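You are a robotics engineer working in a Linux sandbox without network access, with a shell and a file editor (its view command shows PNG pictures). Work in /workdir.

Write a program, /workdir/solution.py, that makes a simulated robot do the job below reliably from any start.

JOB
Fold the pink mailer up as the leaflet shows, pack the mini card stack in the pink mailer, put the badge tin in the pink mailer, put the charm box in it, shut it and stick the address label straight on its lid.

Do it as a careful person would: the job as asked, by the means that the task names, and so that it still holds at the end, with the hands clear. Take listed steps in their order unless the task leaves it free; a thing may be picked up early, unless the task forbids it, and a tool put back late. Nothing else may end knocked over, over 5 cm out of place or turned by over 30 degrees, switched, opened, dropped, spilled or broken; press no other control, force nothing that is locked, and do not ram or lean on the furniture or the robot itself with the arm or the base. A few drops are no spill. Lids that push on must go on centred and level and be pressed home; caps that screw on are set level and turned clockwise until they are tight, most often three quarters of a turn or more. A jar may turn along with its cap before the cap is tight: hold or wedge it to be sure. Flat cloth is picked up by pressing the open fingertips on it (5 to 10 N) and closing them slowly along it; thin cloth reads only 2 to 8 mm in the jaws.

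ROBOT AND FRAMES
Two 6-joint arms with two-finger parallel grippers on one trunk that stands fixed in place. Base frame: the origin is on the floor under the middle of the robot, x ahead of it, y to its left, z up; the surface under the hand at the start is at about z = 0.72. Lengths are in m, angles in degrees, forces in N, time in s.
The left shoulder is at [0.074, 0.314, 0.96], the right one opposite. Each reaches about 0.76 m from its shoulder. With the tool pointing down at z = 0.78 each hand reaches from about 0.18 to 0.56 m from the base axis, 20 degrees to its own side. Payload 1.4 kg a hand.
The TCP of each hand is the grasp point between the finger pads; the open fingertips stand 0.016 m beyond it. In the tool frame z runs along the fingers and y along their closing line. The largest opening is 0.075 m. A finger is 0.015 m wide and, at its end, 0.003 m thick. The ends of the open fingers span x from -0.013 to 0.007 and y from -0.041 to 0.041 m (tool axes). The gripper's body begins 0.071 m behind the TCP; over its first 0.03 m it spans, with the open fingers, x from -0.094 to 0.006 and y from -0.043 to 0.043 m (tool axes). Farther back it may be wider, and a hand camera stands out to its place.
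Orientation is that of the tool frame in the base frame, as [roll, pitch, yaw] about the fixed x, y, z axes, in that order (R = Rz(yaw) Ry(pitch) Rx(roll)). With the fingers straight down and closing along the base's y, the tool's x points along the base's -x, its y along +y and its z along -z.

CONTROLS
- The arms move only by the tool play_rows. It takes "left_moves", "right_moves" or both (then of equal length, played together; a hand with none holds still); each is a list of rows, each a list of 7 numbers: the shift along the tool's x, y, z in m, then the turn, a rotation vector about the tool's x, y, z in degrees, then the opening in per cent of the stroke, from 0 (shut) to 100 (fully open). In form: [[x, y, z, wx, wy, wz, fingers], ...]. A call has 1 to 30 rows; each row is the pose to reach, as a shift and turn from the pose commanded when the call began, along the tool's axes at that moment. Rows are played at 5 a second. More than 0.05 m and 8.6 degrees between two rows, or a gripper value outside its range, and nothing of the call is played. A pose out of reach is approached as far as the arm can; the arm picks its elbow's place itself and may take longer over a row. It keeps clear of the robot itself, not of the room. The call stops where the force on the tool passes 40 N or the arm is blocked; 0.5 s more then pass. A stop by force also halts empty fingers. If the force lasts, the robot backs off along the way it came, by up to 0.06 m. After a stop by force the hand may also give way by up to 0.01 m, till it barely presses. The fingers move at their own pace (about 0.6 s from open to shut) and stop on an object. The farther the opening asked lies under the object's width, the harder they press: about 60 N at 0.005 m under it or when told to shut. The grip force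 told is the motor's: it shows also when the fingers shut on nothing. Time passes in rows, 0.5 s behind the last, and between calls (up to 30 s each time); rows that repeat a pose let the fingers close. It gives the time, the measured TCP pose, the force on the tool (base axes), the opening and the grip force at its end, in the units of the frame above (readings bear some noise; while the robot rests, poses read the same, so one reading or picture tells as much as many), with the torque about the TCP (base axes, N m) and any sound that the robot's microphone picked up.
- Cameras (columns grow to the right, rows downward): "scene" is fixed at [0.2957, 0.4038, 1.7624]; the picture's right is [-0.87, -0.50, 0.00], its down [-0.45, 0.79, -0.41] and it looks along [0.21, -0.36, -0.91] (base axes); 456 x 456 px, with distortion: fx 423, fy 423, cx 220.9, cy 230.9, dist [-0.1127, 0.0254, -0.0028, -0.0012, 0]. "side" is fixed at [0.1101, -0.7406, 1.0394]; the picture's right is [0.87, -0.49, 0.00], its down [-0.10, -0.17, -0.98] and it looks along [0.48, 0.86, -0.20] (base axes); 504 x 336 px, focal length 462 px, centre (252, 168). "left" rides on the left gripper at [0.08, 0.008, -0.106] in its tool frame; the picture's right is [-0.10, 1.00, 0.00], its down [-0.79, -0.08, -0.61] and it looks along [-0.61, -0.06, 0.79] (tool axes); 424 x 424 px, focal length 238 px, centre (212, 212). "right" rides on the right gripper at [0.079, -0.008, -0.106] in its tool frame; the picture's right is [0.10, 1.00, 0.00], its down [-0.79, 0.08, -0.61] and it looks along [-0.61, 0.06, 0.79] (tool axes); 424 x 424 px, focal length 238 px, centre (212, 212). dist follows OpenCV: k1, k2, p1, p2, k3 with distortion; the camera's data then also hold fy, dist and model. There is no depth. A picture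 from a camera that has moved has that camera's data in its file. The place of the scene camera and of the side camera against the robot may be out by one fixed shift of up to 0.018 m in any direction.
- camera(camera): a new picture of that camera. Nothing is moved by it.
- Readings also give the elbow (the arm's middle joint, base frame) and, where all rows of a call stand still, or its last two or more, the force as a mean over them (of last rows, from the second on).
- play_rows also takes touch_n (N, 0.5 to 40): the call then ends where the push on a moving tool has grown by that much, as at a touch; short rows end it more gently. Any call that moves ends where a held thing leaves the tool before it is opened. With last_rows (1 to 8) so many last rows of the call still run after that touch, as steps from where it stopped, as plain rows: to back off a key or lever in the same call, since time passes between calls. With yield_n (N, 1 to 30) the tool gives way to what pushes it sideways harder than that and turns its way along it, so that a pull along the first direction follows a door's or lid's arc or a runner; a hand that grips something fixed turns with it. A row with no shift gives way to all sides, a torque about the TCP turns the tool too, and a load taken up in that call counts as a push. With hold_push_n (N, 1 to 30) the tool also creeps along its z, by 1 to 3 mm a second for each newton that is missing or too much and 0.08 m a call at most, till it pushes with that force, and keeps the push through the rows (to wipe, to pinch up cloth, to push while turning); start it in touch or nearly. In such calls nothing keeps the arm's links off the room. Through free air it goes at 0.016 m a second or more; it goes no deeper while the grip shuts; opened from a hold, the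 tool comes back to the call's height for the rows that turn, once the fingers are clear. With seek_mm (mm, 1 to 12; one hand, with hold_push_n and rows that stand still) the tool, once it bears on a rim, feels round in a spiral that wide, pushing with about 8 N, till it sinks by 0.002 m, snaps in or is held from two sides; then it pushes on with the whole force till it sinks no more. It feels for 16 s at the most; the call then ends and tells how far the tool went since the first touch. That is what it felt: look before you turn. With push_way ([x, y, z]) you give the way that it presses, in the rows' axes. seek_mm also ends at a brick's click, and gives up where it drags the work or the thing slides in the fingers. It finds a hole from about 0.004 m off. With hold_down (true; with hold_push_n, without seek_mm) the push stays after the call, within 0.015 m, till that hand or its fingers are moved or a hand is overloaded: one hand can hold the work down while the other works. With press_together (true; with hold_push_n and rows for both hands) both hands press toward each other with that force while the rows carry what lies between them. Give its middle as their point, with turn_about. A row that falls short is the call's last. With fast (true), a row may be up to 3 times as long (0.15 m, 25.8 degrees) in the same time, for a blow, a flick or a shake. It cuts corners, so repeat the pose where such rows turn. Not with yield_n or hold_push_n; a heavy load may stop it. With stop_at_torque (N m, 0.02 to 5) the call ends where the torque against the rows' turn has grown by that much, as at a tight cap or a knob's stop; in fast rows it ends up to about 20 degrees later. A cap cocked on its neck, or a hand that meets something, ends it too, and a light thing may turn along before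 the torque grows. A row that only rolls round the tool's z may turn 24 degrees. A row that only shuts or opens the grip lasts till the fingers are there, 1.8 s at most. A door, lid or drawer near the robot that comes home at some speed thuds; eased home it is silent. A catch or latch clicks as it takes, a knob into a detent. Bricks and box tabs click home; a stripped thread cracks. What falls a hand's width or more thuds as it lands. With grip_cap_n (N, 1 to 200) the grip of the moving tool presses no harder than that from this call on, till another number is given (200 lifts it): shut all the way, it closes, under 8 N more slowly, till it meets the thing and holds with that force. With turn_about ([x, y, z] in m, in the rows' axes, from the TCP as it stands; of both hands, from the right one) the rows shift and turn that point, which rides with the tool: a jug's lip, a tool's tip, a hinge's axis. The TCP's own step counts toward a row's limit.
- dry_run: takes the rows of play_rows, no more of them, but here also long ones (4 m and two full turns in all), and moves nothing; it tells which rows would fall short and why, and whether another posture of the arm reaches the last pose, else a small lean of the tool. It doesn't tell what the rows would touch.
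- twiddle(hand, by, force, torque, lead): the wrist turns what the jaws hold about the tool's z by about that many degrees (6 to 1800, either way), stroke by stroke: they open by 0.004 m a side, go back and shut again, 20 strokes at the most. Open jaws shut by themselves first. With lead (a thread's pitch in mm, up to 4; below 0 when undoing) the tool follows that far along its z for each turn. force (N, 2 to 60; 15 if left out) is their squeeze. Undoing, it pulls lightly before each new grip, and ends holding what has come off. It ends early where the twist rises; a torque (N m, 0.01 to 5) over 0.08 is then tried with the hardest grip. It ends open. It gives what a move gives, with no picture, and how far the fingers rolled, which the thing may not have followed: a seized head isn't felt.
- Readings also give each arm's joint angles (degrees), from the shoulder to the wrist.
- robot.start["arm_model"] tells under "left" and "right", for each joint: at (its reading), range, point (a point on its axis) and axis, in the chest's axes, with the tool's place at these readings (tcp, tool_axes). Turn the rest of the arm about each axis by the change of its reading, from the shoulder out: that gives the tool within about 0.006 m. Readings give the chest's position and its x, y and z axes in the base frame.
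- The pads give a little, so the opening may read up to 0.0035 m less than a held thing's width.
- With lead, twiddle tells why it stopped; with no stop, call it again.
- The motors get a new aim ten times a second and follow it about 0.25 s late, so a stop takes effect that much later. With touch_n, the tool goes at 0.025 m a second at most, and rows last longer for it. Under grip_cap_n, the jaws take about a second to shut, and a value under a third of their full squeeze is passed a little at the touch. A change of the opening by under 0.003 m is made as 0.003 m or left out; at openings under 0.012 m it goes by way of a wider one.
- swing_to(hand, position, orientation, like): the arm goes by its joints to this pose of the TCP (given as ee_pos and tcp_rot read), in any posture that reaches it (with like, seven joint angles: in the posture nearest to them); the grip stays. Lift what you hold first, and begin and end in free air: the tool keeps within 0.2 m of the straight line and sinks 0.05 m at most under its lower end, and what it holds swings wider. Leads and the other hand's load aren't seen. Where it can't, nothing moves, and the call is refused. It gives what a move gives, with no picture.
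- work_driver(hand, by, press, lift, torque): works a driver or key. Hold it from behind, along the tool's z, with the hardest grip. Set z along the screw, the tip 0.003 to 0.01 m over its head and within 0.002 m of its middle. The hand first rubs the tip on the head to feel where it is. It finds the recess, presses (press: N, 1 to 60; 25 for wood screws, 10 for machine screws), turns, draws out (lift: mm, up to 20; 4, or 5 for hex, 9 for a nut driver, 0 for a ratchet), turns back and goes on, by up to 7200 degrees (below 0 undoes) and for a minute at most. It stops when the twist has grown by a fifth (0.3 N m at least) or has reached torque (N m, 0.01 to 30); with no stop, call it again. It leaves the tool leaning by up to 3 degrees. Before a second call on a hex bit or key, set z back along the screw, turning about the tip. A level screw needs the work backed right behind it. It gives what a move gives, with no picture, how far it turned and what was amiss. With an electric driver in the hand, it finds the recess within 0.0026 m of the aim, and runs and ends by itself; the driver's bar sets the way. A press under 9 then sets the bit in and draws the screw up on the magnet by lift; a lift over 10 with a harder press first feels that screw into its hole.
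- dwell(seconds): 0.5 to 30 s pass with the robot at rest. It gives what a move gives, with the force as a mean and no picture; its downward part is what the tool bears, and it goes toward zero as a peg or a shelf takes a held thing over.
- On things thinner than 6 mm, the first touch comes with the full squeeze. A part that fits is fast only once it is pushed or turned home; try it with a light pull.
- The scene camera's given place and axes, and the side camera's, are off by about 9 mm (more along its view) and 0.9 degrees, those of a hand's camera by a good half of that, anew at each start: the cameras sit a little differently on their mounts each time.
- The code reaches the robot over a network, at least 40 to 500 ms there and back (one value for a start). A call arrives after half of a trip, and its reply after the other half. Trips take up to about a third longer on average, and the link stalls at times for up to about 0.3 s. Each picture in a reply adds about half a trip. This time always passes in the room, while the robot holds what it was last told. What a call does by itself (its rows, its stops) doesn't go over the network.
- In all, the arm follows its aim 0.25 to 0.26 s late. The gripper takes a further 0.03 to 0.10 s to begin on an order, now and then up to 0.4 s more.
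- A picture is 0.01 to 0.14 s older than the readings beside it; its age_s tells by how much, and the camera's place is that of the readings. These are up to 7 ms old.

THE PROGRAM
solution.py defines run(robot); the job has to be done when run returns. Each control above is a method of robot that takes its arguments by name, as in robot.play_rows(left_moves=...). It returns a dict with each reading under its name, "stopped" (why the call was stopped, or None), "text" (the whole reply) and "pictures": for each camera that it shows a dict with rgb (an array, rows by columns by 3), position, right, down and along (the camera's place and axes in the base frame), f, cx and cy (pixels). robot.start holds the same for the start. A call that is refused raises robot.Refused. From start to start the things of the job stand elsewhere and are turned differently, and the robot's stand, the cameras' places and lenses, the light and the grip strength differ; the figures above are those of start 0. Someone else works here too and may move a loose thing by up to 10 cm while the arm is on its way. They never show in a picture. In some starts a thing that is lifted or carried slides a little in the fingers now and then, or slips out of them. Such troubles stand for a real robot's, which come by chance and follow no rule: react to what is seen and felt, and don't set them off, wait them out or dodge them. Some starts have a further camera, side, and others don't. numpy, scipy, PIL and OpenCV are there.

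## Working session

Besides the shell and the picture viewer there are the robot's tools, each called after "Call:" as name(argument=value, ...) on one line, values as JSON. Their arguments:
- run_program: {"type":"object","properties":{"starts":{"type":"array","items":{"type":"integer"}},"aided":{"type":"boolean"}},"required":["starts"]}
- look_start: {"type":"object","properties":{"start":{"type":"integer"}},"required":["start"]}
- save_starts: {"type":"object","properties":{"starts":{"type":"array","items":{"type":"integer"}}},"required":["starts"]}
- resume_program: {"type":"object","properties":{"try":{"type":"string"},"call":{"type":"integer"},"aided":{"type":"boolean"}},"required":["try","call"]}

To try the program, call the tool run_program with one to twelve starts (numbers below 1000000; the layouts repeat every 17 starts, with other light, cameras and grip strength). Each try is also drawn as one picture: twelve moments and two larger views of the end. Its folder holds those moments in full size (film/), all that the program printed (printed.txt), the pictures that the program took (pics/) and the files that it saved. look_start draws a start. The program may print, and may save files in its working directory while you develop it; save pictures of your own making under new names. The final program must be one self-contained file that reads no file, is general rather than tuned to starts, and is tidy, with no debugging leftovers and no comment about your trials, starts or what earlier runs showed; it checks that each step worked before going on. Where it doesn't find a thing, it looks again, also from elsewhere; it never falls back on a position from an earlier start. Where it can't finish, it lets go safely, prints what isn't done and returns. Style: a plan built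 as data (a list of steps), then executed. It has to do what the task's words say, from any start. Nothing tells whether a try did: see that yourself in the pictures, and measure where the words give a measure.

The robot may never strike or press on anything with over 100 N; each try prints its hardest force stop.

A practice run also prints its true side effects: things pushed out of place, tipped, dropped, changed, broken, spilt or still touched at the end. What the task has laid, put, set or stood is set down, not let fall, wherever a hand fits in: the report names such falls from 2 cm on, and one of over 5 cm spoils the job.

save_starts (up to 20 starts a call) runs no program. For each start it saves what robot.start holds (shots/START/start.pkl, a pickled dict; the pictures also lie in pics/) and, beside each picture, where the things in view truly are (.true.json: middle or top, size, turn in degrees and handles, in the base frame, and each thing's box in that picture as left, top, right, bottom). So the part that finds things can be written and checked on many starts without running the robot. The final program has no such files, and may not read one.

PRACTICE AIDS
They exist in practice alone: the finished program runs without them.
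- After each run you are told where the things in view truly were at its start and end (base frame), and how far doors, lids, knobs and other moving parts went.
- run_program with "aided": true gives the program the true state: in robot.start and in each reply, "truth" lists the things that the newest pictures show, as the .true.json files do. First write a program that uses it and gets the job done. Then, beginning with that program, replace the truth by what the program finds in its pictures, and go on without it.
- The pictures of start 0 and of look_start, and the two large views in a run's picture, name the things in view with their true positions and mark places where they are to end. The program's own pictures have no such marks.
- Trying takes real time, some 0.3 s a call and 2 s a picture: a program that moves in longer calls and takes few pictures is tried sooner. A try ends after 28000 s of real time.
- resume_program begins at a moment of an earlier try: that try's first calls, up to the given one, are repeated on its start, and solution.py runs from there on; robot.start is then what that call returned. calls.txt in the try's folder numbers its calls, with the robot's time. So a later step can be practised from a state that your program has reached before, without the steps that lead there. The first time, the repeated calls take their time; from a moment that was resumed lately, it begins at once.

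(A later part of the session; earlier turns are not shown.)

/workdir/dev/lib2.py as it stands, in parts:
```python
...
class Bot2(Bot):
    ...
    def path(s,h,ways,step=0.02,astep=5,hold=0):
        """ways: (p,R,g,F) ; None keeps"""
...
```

View /workdir/v/a.png

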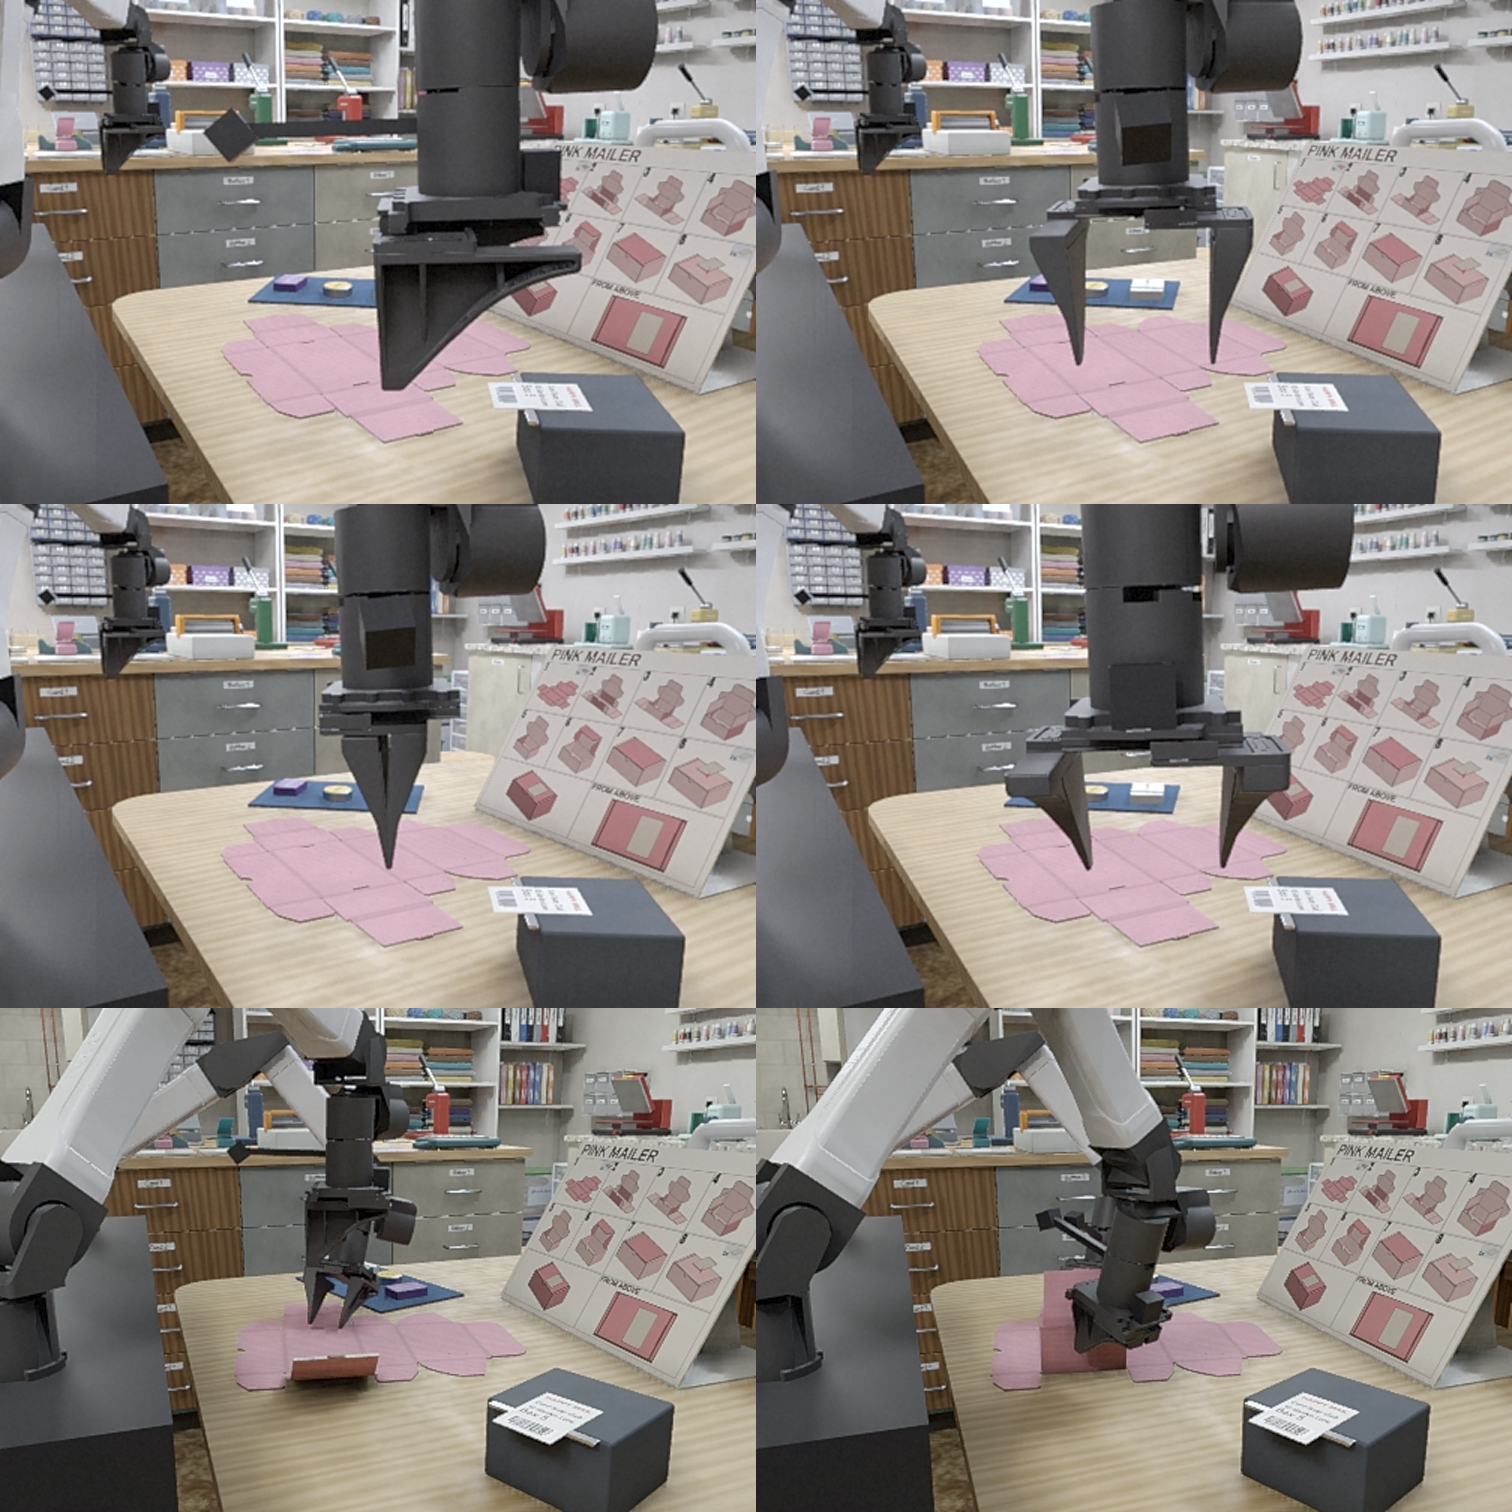

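```bash
cd /workdir && cat > dev/top.py <<'EOF'
import numpy as np,cv2,pickle,json
def project(c,P):
    d=np.asarray(P,float)-np.array(c['position']); z=d@np.array(c['along']); x=d@np.array(c['right'])/z; y=d@np.array(c['down'])/z
    if c.get('dist') is not None:
        k1,k2,p1,p2,k3=c['dist']; r=x*x+y*y; g=1+r*(k1+r*(k2+r*k3)); x,y=x*g+2*p1*x*y+p2*(r+2*x*x),y*g+p1*(r+2*y*y)+2*p2*x*y
    return np.stack([c['cx']+c['f']*x,c['cy']+c.get('fy',c['f'])*y],-1)
def top(c,z=0.72,res=0.003,X=(0.1,0.9),Y=(-0.65,0.65)):
    xs=np.arange(X[1],X[0],-res); ys=np.arange(Y[1],Y[0],-res)
    P=np.stack(np.broadcast_arrays(xs[:,None],ys[None,:],z),-1)
    uv=project(c,P).astype('float32')
    return cv2.remap(np.ascontiguousarray(c['rgb']).astype('uint8'),uv[...,0],uv[...,1],cv2.INTER_LINEAR)
if __name__=='__main__':
    ims=[]
    for s in range(17):
        S=pickle.load(open(f'shots/{s}/start.pkl','rb')); im=top(S['pictures']['scene'],res=0.0035)[...,::-1].copy()
        for x in (0.2,0.4,0.6,0.8):
            for y in (-0.4,-0.2,0,0.2,0.4): cv2.drawMarker(im,(int((0.65-y)/0.0035),int((0.9-x)/0.0035)),(0,255,0),0,5)
        cv2.putText(im,str(s),(5,20),0,0.7,(0,255,255),2); ims.append(im)
    ims+=[ims[0]*0]*3
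    cv2.imwrite('v/a.png',np.vstack([np.hstack(ims[i:i+4]) for i in range(0,20,4)]))
EOF
python3 dev/top.py
```

```text
(no output)
```

View /workdir/v/a.png

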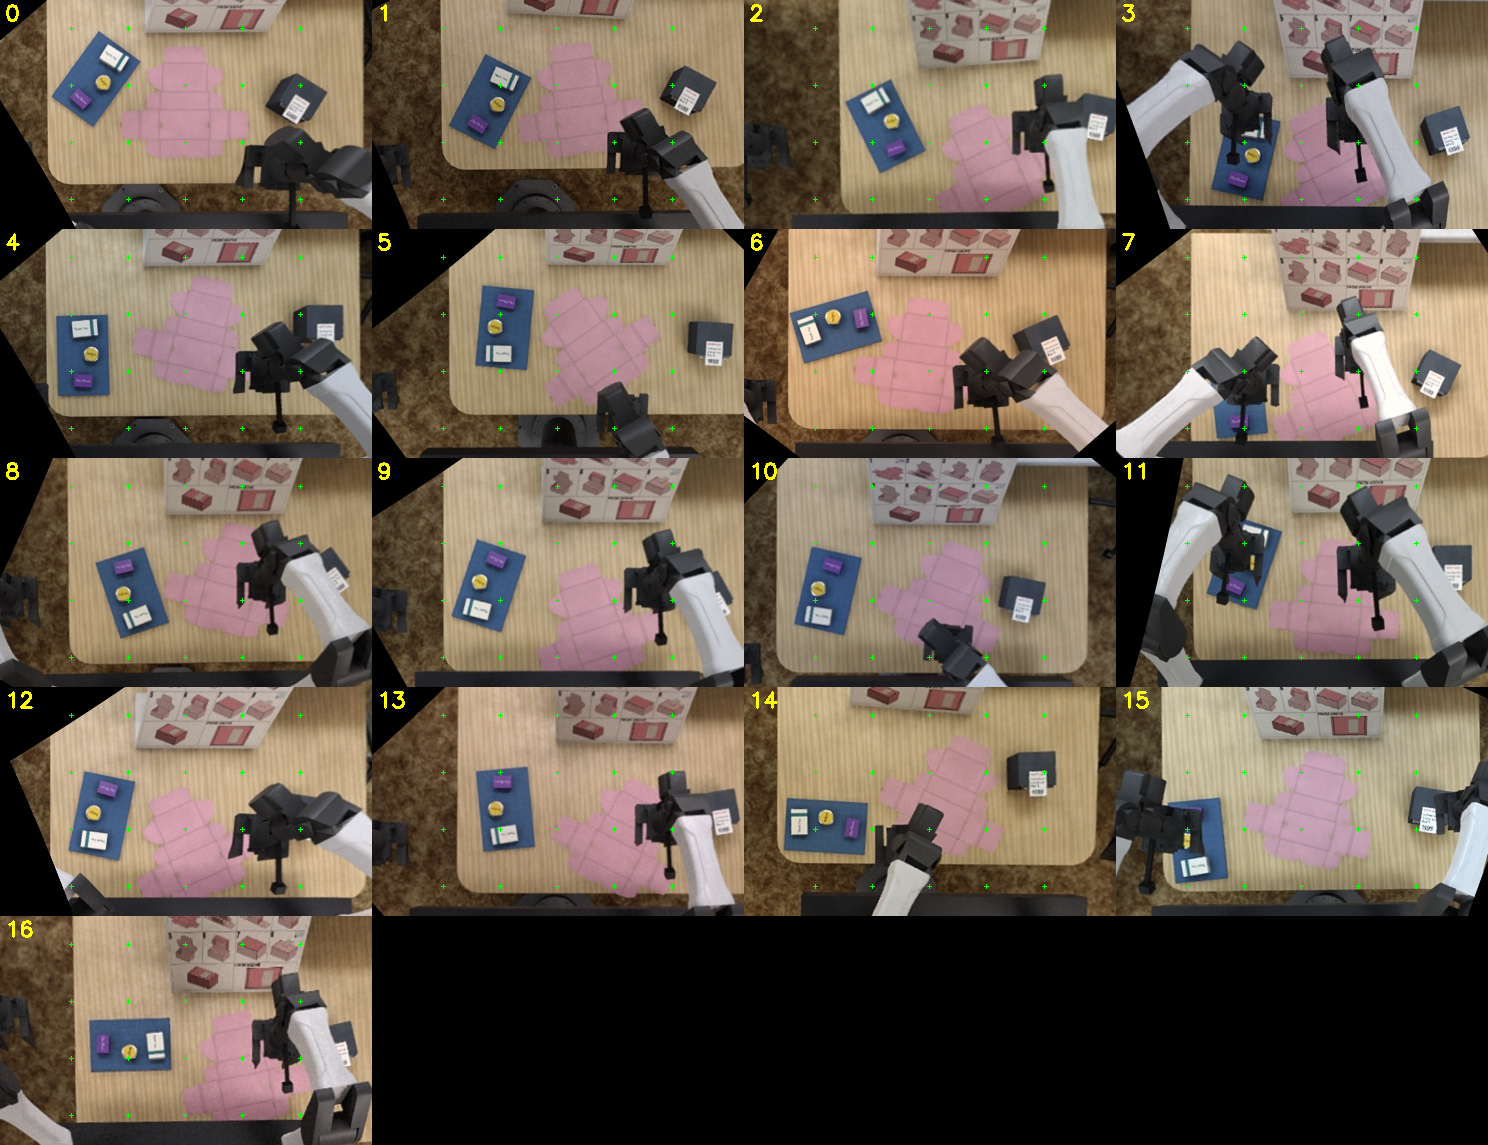

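```bash
cd /workdir && cat > dev/t4.py <<'EOF'
import sys; sys.path.insert(0,'dev')
from top import *
import glob
acc=[]
for s in range(17):
    S=pickle.load(open(f'shots/{s}/start.pkl','rb'))
    T=json.load(open(f'shots/{s}/pics/000_scene.true.json')); T=T if isinstance(T,list) else T['things']
    m=[t for t in T if t['name']=='pink mailer']
    if not m: continue
    m=m[0]; a=np.radians(m['yaw']+90); res=0.0007
    xs=np.arange(0.30,-0.14,-res); ys=np.arange(0.25,-0.25,-res); X,Y=np.meshgrid(xs,ys,indexing='ij')
    P=np.stack([m['centre'][0]+X*np.cos(a)-Y*np.sin(a),m['centre'][1]+X*np.sin(a)+Y*np.cos(a),X*0+0.7215],-1)
    for cam in ('right',):
        c=S['pictures'][cam]; uv=project(c,P).astype('float32'); im=cv2.remap(np.ascontiguousarray(c['rgb']),uv[...,0],uv[...,1],cv2.INTER_CUBIC)[...,::-1].copy()
        f=im.astype(int); pink=((f[...,2]-f[...,1]>25)&(f[...,0]>f[...,1])).mean()
        acc.append((pink,s,im))
acc.sort(key=lambda t:-t[0]); print([(round(p,2),s) for p,s,_ in acc])
cv2.imwrite('v/a.png',np.vstack([np.hstack([a[2] for a in acc[i:i+2]]) for i in (0,2)]))
EOF
python3 dev/t4.py
```

```text
[(np.float64(0.49), 6), (np.float64(0.48), 11), (np.float64(0.46), 12), (np.float64(0.44), 13), (np.float64(0.44), 3), (np.float64(0.43), 10), (np.float64(0.42), 1), (np.float64(0.42), 4), (np.float64(0.42), 8), (np.float64(0.41), 16), (np.float64(0.4), 0), (np.float64(0.4), 5), (np.float64(0.36), 7), (np.float64(0.36), 9), (np.float64(0.33), 2), (np.float64(0.23), 14), (np.float64(0.12), 15)]
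```

View /workdir/v/a.png

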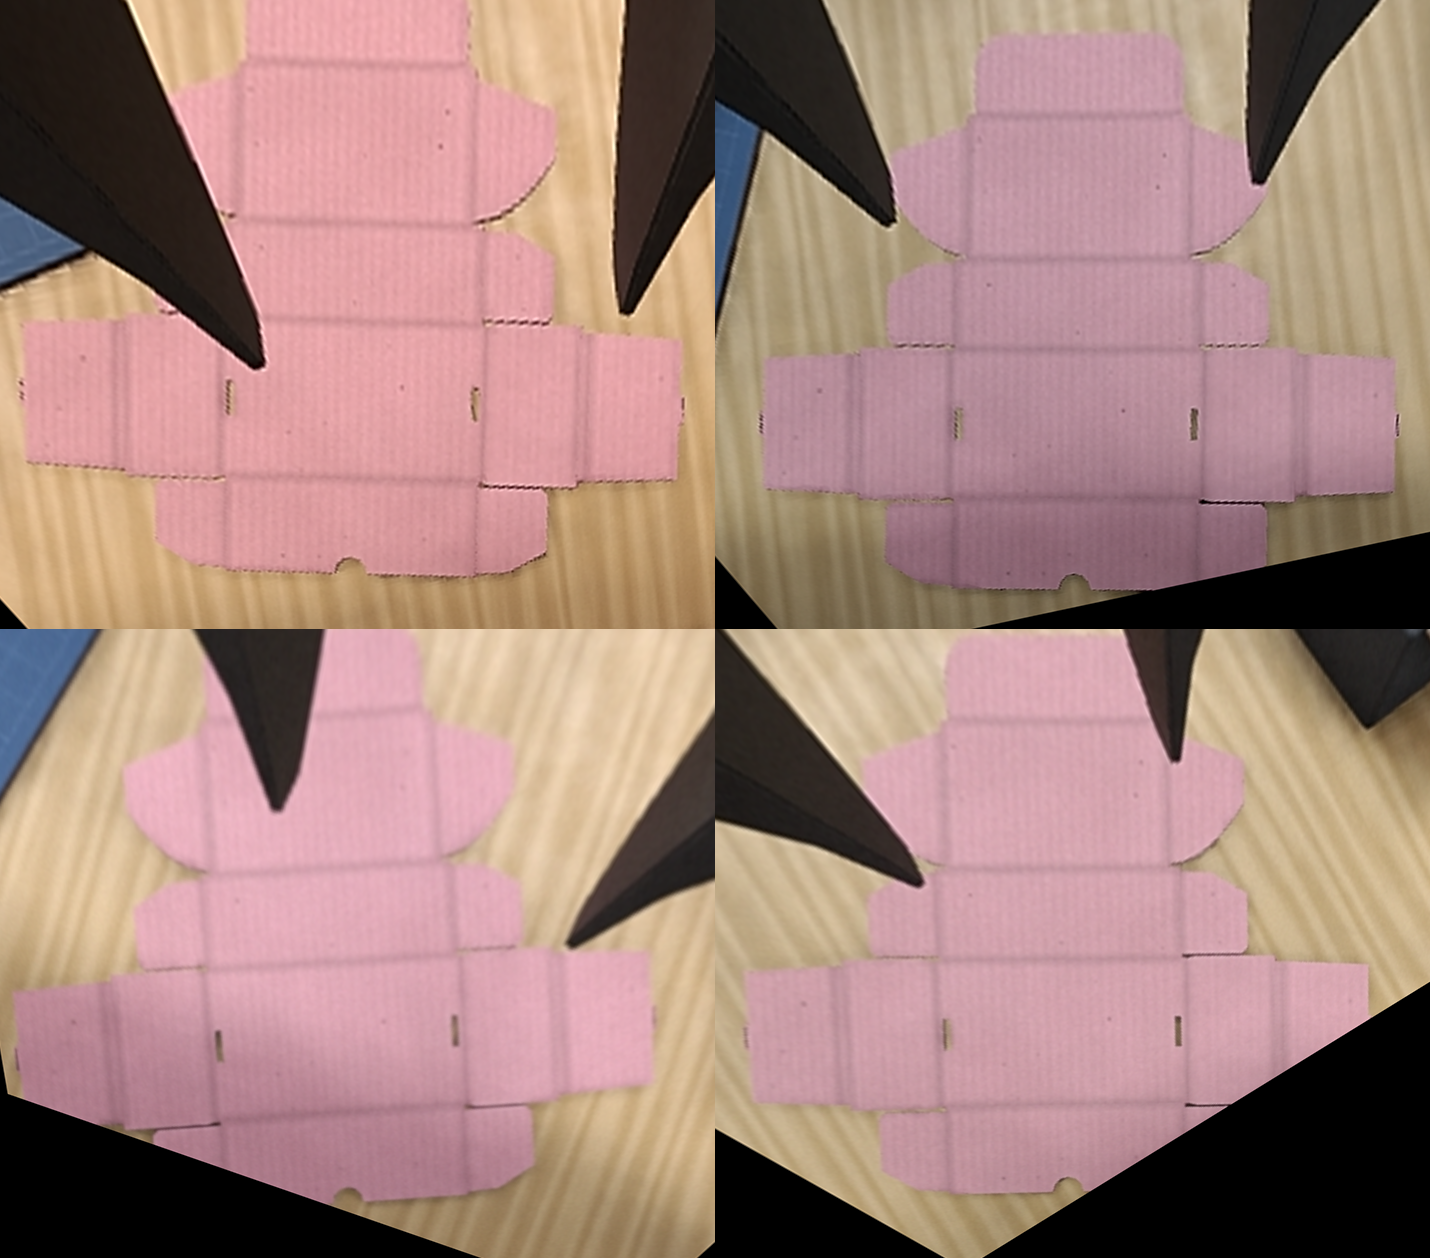

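```bash
cd /workdir && ls && ls dev runs && cat dev/lib0.py dev/kin.py dev/lib1.py dev/lib2.py
```

```text
dev
mont.py
pics
runs
shots
solution.py
start0
v
dev:
arm.py
e1.py
e10.py
e11.py
e2.py
e3.py
e4.py
e5.py
e6.py
e7.py
e8.py
e9.py
kin.py
lib0.py
lib1.py
lib2.py
mk.py
t1.py
t2.py
t3.py
t4.py
top.py

runs:
002_start0
003_start0
004_start0
005_start6
006_start6
007_start23
007_start40
007_start6
008_start6
009_start6
010_start6
011_start6
012_start6
013_start23
013_start6
014_start6
015_start0
015_start17
016_start0
016_start17
017_start23
017_start6
018_start0
018_start17
018_start34
018_start51
019_start0
019_start17
020_start23
import numpy as np, pickle, time, cv2
from scipy.spatial.transform import Rotation as Rot
np.set_printoptions(precision=4, suppress=True, linewidth=200)
def R_of(rpy): return Rot.from_euler('xyz',rpy,degrees=True).as_matrix()
def rpy_of(R): return Rot.from_matrix(R).as_euler('xyz',degrees=True).tolist()
def rot(ax,a): return Rot.from_euler(ax,a,degrees=True).as_matrix()
def rv(R): return np.degrees(Rot.from_matrix(R).as_rotvec())
def fromrv(v): return Rot.from_rotvec(np.radians(v)).as_matrix()
DOWN=R_of([180,0,180])
A=lambda *a: np.array(a,float)
class Bot:
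    def __init__(s,robot):
        s.r=robot; s.last=robot.start; s.log=[]; s.n=0
        s.cmd={h:(np.array(s.last[h+'_ee_pos']),R_of(s.last[h+'_tcp_rot'])) for h in('left','right')}
        s.g={h:min(100,s.last[h+'_grip_width']/0.00075) for h in('left','right')}
        s.truth={}; s.upd(robot.start)
    def upd(s,r):
        for t in r.get('truth') or []: s.truth[t['name'].replace('pink mailer ','')]=t
    def call(s,name,**k):
        r=getattr(s.r,name)(**k); s.n+=1
        if 'time_s' in r: s.last=r
        s.upd(r)
        s.log.append((name,k,{a:b for a,b in r.items() if a!='text'},{h:s.cmd[h] for h in s.cmd}))
        return r
    def save(s): pickle.dump(s.log,open('log.pkl','wb'))
    def pos(s,h): return np.array(s.last[h+'_ee_pos'])
    def R(s,h): return R_of(s.last[h+'_tcp_rot'])
    def F(s,h): return np.array(s.last[h+'_contact_force'])
    def swing(s,h,p,R,**k):
        r=s.call('swing_to',hand=h,position=[float(x) for x in p],orientation=rpy_of(R),**k); s.cmd[h]=(np.array(p,float),R); return r
    def pic(s,c): return s.call('camera',camera=c)['pictures'][c]
    def rows(s,h,poses):
        p0,R0=s.cmd[h]
        return [[*map(float,R0.T@(p-p0)),*map(float,rv(R0.T@R)),float(g)] for p,R,g in poses]
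    def line(s,h,p=None,R=None,g=None,step=0.02,astep=6,n=None,hold=0):
        p0,R0=s.cmd[h]; p=p0 if p is None else np.array(p,float); R=R0 if R is None else R; g=s.g[h] if g is None else g
        w=rv(R0.T@R)
        n=n or max(1,int(np.ceil(max(np.linalg.norm(p-p0)/step,np.linalg.norm(w)/astep))))
        return [(p0+(p-p0)*k/n,R0@fromrv(w*k/n),g) for k in range(1,n+1)]+[(p,R,g)]*hold
    def play(s,**k):
        P={h:k.pop(h) for h in('left','right') if h in k}
        n=max(len(v) for v in P.values())
        for h in P: P[h]=P[h]+[P[h][-1]]*(n-len(P[h]))
        lim=3 if k.get('fast') else 1; Q={h:[] for h in P}
        for i in range(n):
            prev={h:(P[h][i-1] if i else s.cmd[h]) for h in P}
            c=max(max(np.linalg.norm(P[h][i][0]-prev[h][0])/0.049,np.linalg.norm(rv(prev[h][1].T@P[h][i][1]))/8.5) for h in P)/lim; c=max(1,int(np.ceil(c)))
            for h in P:
                w=rv(prev[h][1].T@P[h][i][1]); Q[h]+=[(prev[h][0]+(P[h][i][0]-prev[h][0])*j/c,prev[h][1]@fromrv(w*j/c),P[h][i][2]) for j in range(1,c+1)]
        P=Q; n=max(len(v) for v in P.values())
        for i in range(0,n,30):
            r=s.call('play_rows',**{h+'_moves':s.rows(h,P[h][i:i+30]) for h in P},**k)
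            for h in P:
                e=P[h][i:i+30][-1]; s.cmd[h]=(e[0],e[1]); s.g[h]=e[2]
            if r['stopped']:
                print('   STOP',r['stopped'])
                for h in P: s.cmd[h]=(s.pos(h),s.R(h))
                break
        return r
    def go(s,h,p=None,R=None,g=None,step=0.02,astep=6,n=None,hold=0,**k):
        return s.play(**{h:s.line(h,p,R,g,step,astep,n,hold)},**k)
    def by(s,h,d,**k): return s.go(h,s.cmd[h][0]+np.array(d),**k)
    def show(s,h,tag=''):
        print(f"#{s.n} t={s.last['time_s']} {tag} {h[0]} p",s.pos(h),'err',np.round(1000*(s.pos(h)-s.cmd[h][0]),1),'rerr',np.round(rv(s.R(h)@s.cmd[h][1].T),1),'F',s.F(h),'w',s.last[h+'_grip_width'])
    def angles(s,tag=''):
        m=s.truth['pink mailer']
        print('   ',tag,'mailer',m['centre'],m['yaw'],m['tilt'],{''.join(w[0] for w in n.split()):t['now'] for n,t in s.truth.items() if 'now' in t and abs(t['now'])>0.9})
class Chain:
    """Arm kinematics from robot.start['arm_model']."""
    def __init__(s, m, chest):
        k=[0,1,3,4,5,6]
        s.at=np.array(m['at'])[k]; s.lim=np.array(m['range'])[k]
        s.pt=np.array(m['point'])[k]+chest; s.ax=np.array(m['axis'])[k]; s.ax/=np.linalg.norm(s.ax,axis=1)[:,None]
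        s.tcp=np.array(m['tcp'])+chest; s.R0=Rot.from_matrix(np.array(m['tool_axes']).T).as_matrix()
        s.K=np.array([[[0,-a[2],a[1]],[a[2],0,-a[0]],[-a[1],a[0],0]] for a in s.ax]); s.K2=s.K@s.K
    def fk(s,q,full=False):
        R=np.eye(3); t=np.zeros(3); P=[];W=[]
        d=np.radians(q-s.at)
        for i in range(6):
            P.append(R@s.pt[i]+t); W.append(R@s.ax[i])
            Ri=np.eye(3)+np.sin(d[i])*s.K[i]+(1-np.cos(d[i]))*s.K2[i]
            t=t+R@(s.pt[i]-Ri@s.pt[i]); R=R@Ri
        p=R@s.tcp+t; Rt=R@s.R0
        if not full: return p,Rt
        P=np.array(P);W=np.array(W)
        return p,Rt,np.vstack([np.cross(W,p-P).T,W.T]),P
    def ik(s,p,R,q=None,margin=0,it=60):
        if q is None:
            d=p-s.pt[0]; az=np.degrees(np.arctan2(d[1],d[0]))
            q=np.array([az*s.ax[0][2],40,80,40,90,0.])
        q=np.array(q,float)
        for _ in range(it):
            pc,Rc,J,_p=s.fk(q,True)
            e=np.r_[p-pc,0.2*Rot.from_matrix(R@Rc.T).as_rotvec()]; J[3:]*=0.2
            if np.linalg.norm(e)<1e-4: break
            dq=np.degrees(np.linalg.solve(J.T@J+1e-4*np.eye(6),J.T@e))
            q=np.clip(q+dq*min(1,25/np.abs(dq).max()),s.lim[:,0]+margin,s.lim[:,1]-margin)
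        return q,np.linalg.norm(e)
def toolR(fin, lean=0, side=0):
    """Tool down, fin pointing to azimuth `fin`; lean>0 tips the fingers toward the fin's azimuth; side>0 tips them to the left of it."""
    return rot('z',fin)@rot('x',side)@rot('y',-lean)@DOWN
TIP=A(0.001,0,0.016)
class M:
    def __init__(s,b):
        m=b.truth['pink mailer']; s.o=A(m['centre'][0],m['centre'][1],0.72); s.az=m['yaw']+90; s.Rz=rot('z',s.az)
    def p(s,x,y,z): return s.o+s.Rz@A(x,y,z)
    def v(s,x,y,z): return s.Rz@A(x,y,z)
    def loc(s,p): return s.Rz.T@(p-s.o)
    def R(s,fin,lean=0,side=0): return toolR(s.az+fin,lean,side)
def tip(b,h): return b.pos(h)+b.R(h)@TIP
def at(p,R): return p-R@TIP
def sh(b,m,h,tag=''):
    c=b.cmd[h][0]+b.cmd[h][1]@TIP
    print(f"#{b.n} {tag} {h[0]} tip",np.round(1000*m.loc(tip(b,h)),1),'cmd',np.round(1000*m.loc(c),1),'rerr',np.round(m.Rz.T@rv(b.R(h)@b.cmd[h][1].T),1),'F',np.round(m.Rz.T@b.F(h),1),'w',b.last[h+'_grip_width'],
          {''.join(w[0] for w in t['name'].split()[2:]):t['now'] for t in b.last.get('truth',[]) if 'now' in t and abs(t['now'])>0.9}, [(t['centre'],t['yaw'],t['tilt']) for t in b.last.get('truth',[]) if t['name']=='pink mailer'], b.last.get('sound') or '')
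KP=np.array([80,80,80,20,20,20.]); DEAD=np.array([.27,.68,.42,.4,.5,.4]); JI=[0,1,3,4,5,6]
OUT=open('out.txt','w')
def say(*a): print(*a,file=OUT); OUT.flush()
class Bot2(Bot):
    """des = wanted pose; cmd = what is sent (with friction and force feed-forward)."""
    def __init__(s,robot):
        Bot.__init__(s,robot); S=robot.start
        s.ch={h:Chain(S['arm_model'][h],np.array(S['chest position'])) for h in('left','right')}
        s.des=dict(s.cmd); s.qd={h:s.q(h) for h in s.ch}; s.sg={h:np.zeros(6) for h in s.ch}; s.Fd={h:np.zeros(3) for h in s.ch}
    def q(s,h): return np.array(s.last[h+'_joint angles'])[JI]
    def swing(s,h,p,R,**k):
        r=Bot.swing(s,h,p,R,**k); s.des[h]=s.cmd[h]; s.qd[h]=s.ch[h].ik(p,R,s.q(h))[0]; s.sg[h]=np.zeros(6); s.Fd[h]=np.zeros(3); return r
    def comp(s,h,p,R,g,F):
        ch=s.ch[h]; q,e=ch.ik(p,R,s.qd[h])
        if e>2e-3: say('   ik short',round(e,4),q.round(0))
        s.sg[h]=np.clip(s.sg[h]+(q-s.qd[h])/0.15,-1,1); s.qd[h]=q; s.des[h]=(p,R); s.Fd[h]=F
        J=ch.fk(q,True)[2]
        tau=J[:3].T@F+J[3:].T@np.cross(R@TIP,F)
        return (*ch.fk(q+DEAD*s.sg[h]+np.degrees(tau/KP)),g)
    def path(s,h,ways,step=0.02,astep=5,hold=0):
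        """ways: (p,R,g,F) ; None keeps"""
        out=[]; g0=s.g[h]
        for w in ways:
            p,R,g,F=(list(w)+[None]*4)[:4]; p0,R0=s.des[h]; F0=s.Fd[h]
            p=p0 if p is None else np.array(p,float); R=R0 if R is None else R; g0=g0 if g is None else g; F=F0 if F is None else np.array(F,float)
            d=rv(R0.T@R); n=max(1,int(np.ceil(max(np.linalg.norm(p-p0)/step,np.linalg.norm(d)/astep,np.linalg.norm(F-F0)/5)-1e-6)))
            out+=[s.comp(h,p0+(p-p0)*k/n,R0@fromrv(d*k/n),g0,F0+(F-F0)*k/n) for k in range(1,n+1)]
        return out+[out[-1]]*hold
    def mv(s,h,*ways,step=0.02,astep=5,hold=0,**k):
        r=s.play(**{h:s.path(h,ways,step,astep,hold)},**k)
        if r['stopped']: s.des[h]=s.cmd[h]; s.qd[h]=s.q(h); s.Fd[h]=np.zeros(3); say('   STOP',r['stopped'])
        for k in r:
            if 'short' in k: say('   SHORT',r[k])
        if r.get('sound'): say('   SOUND',r['sound'])
        return r
```

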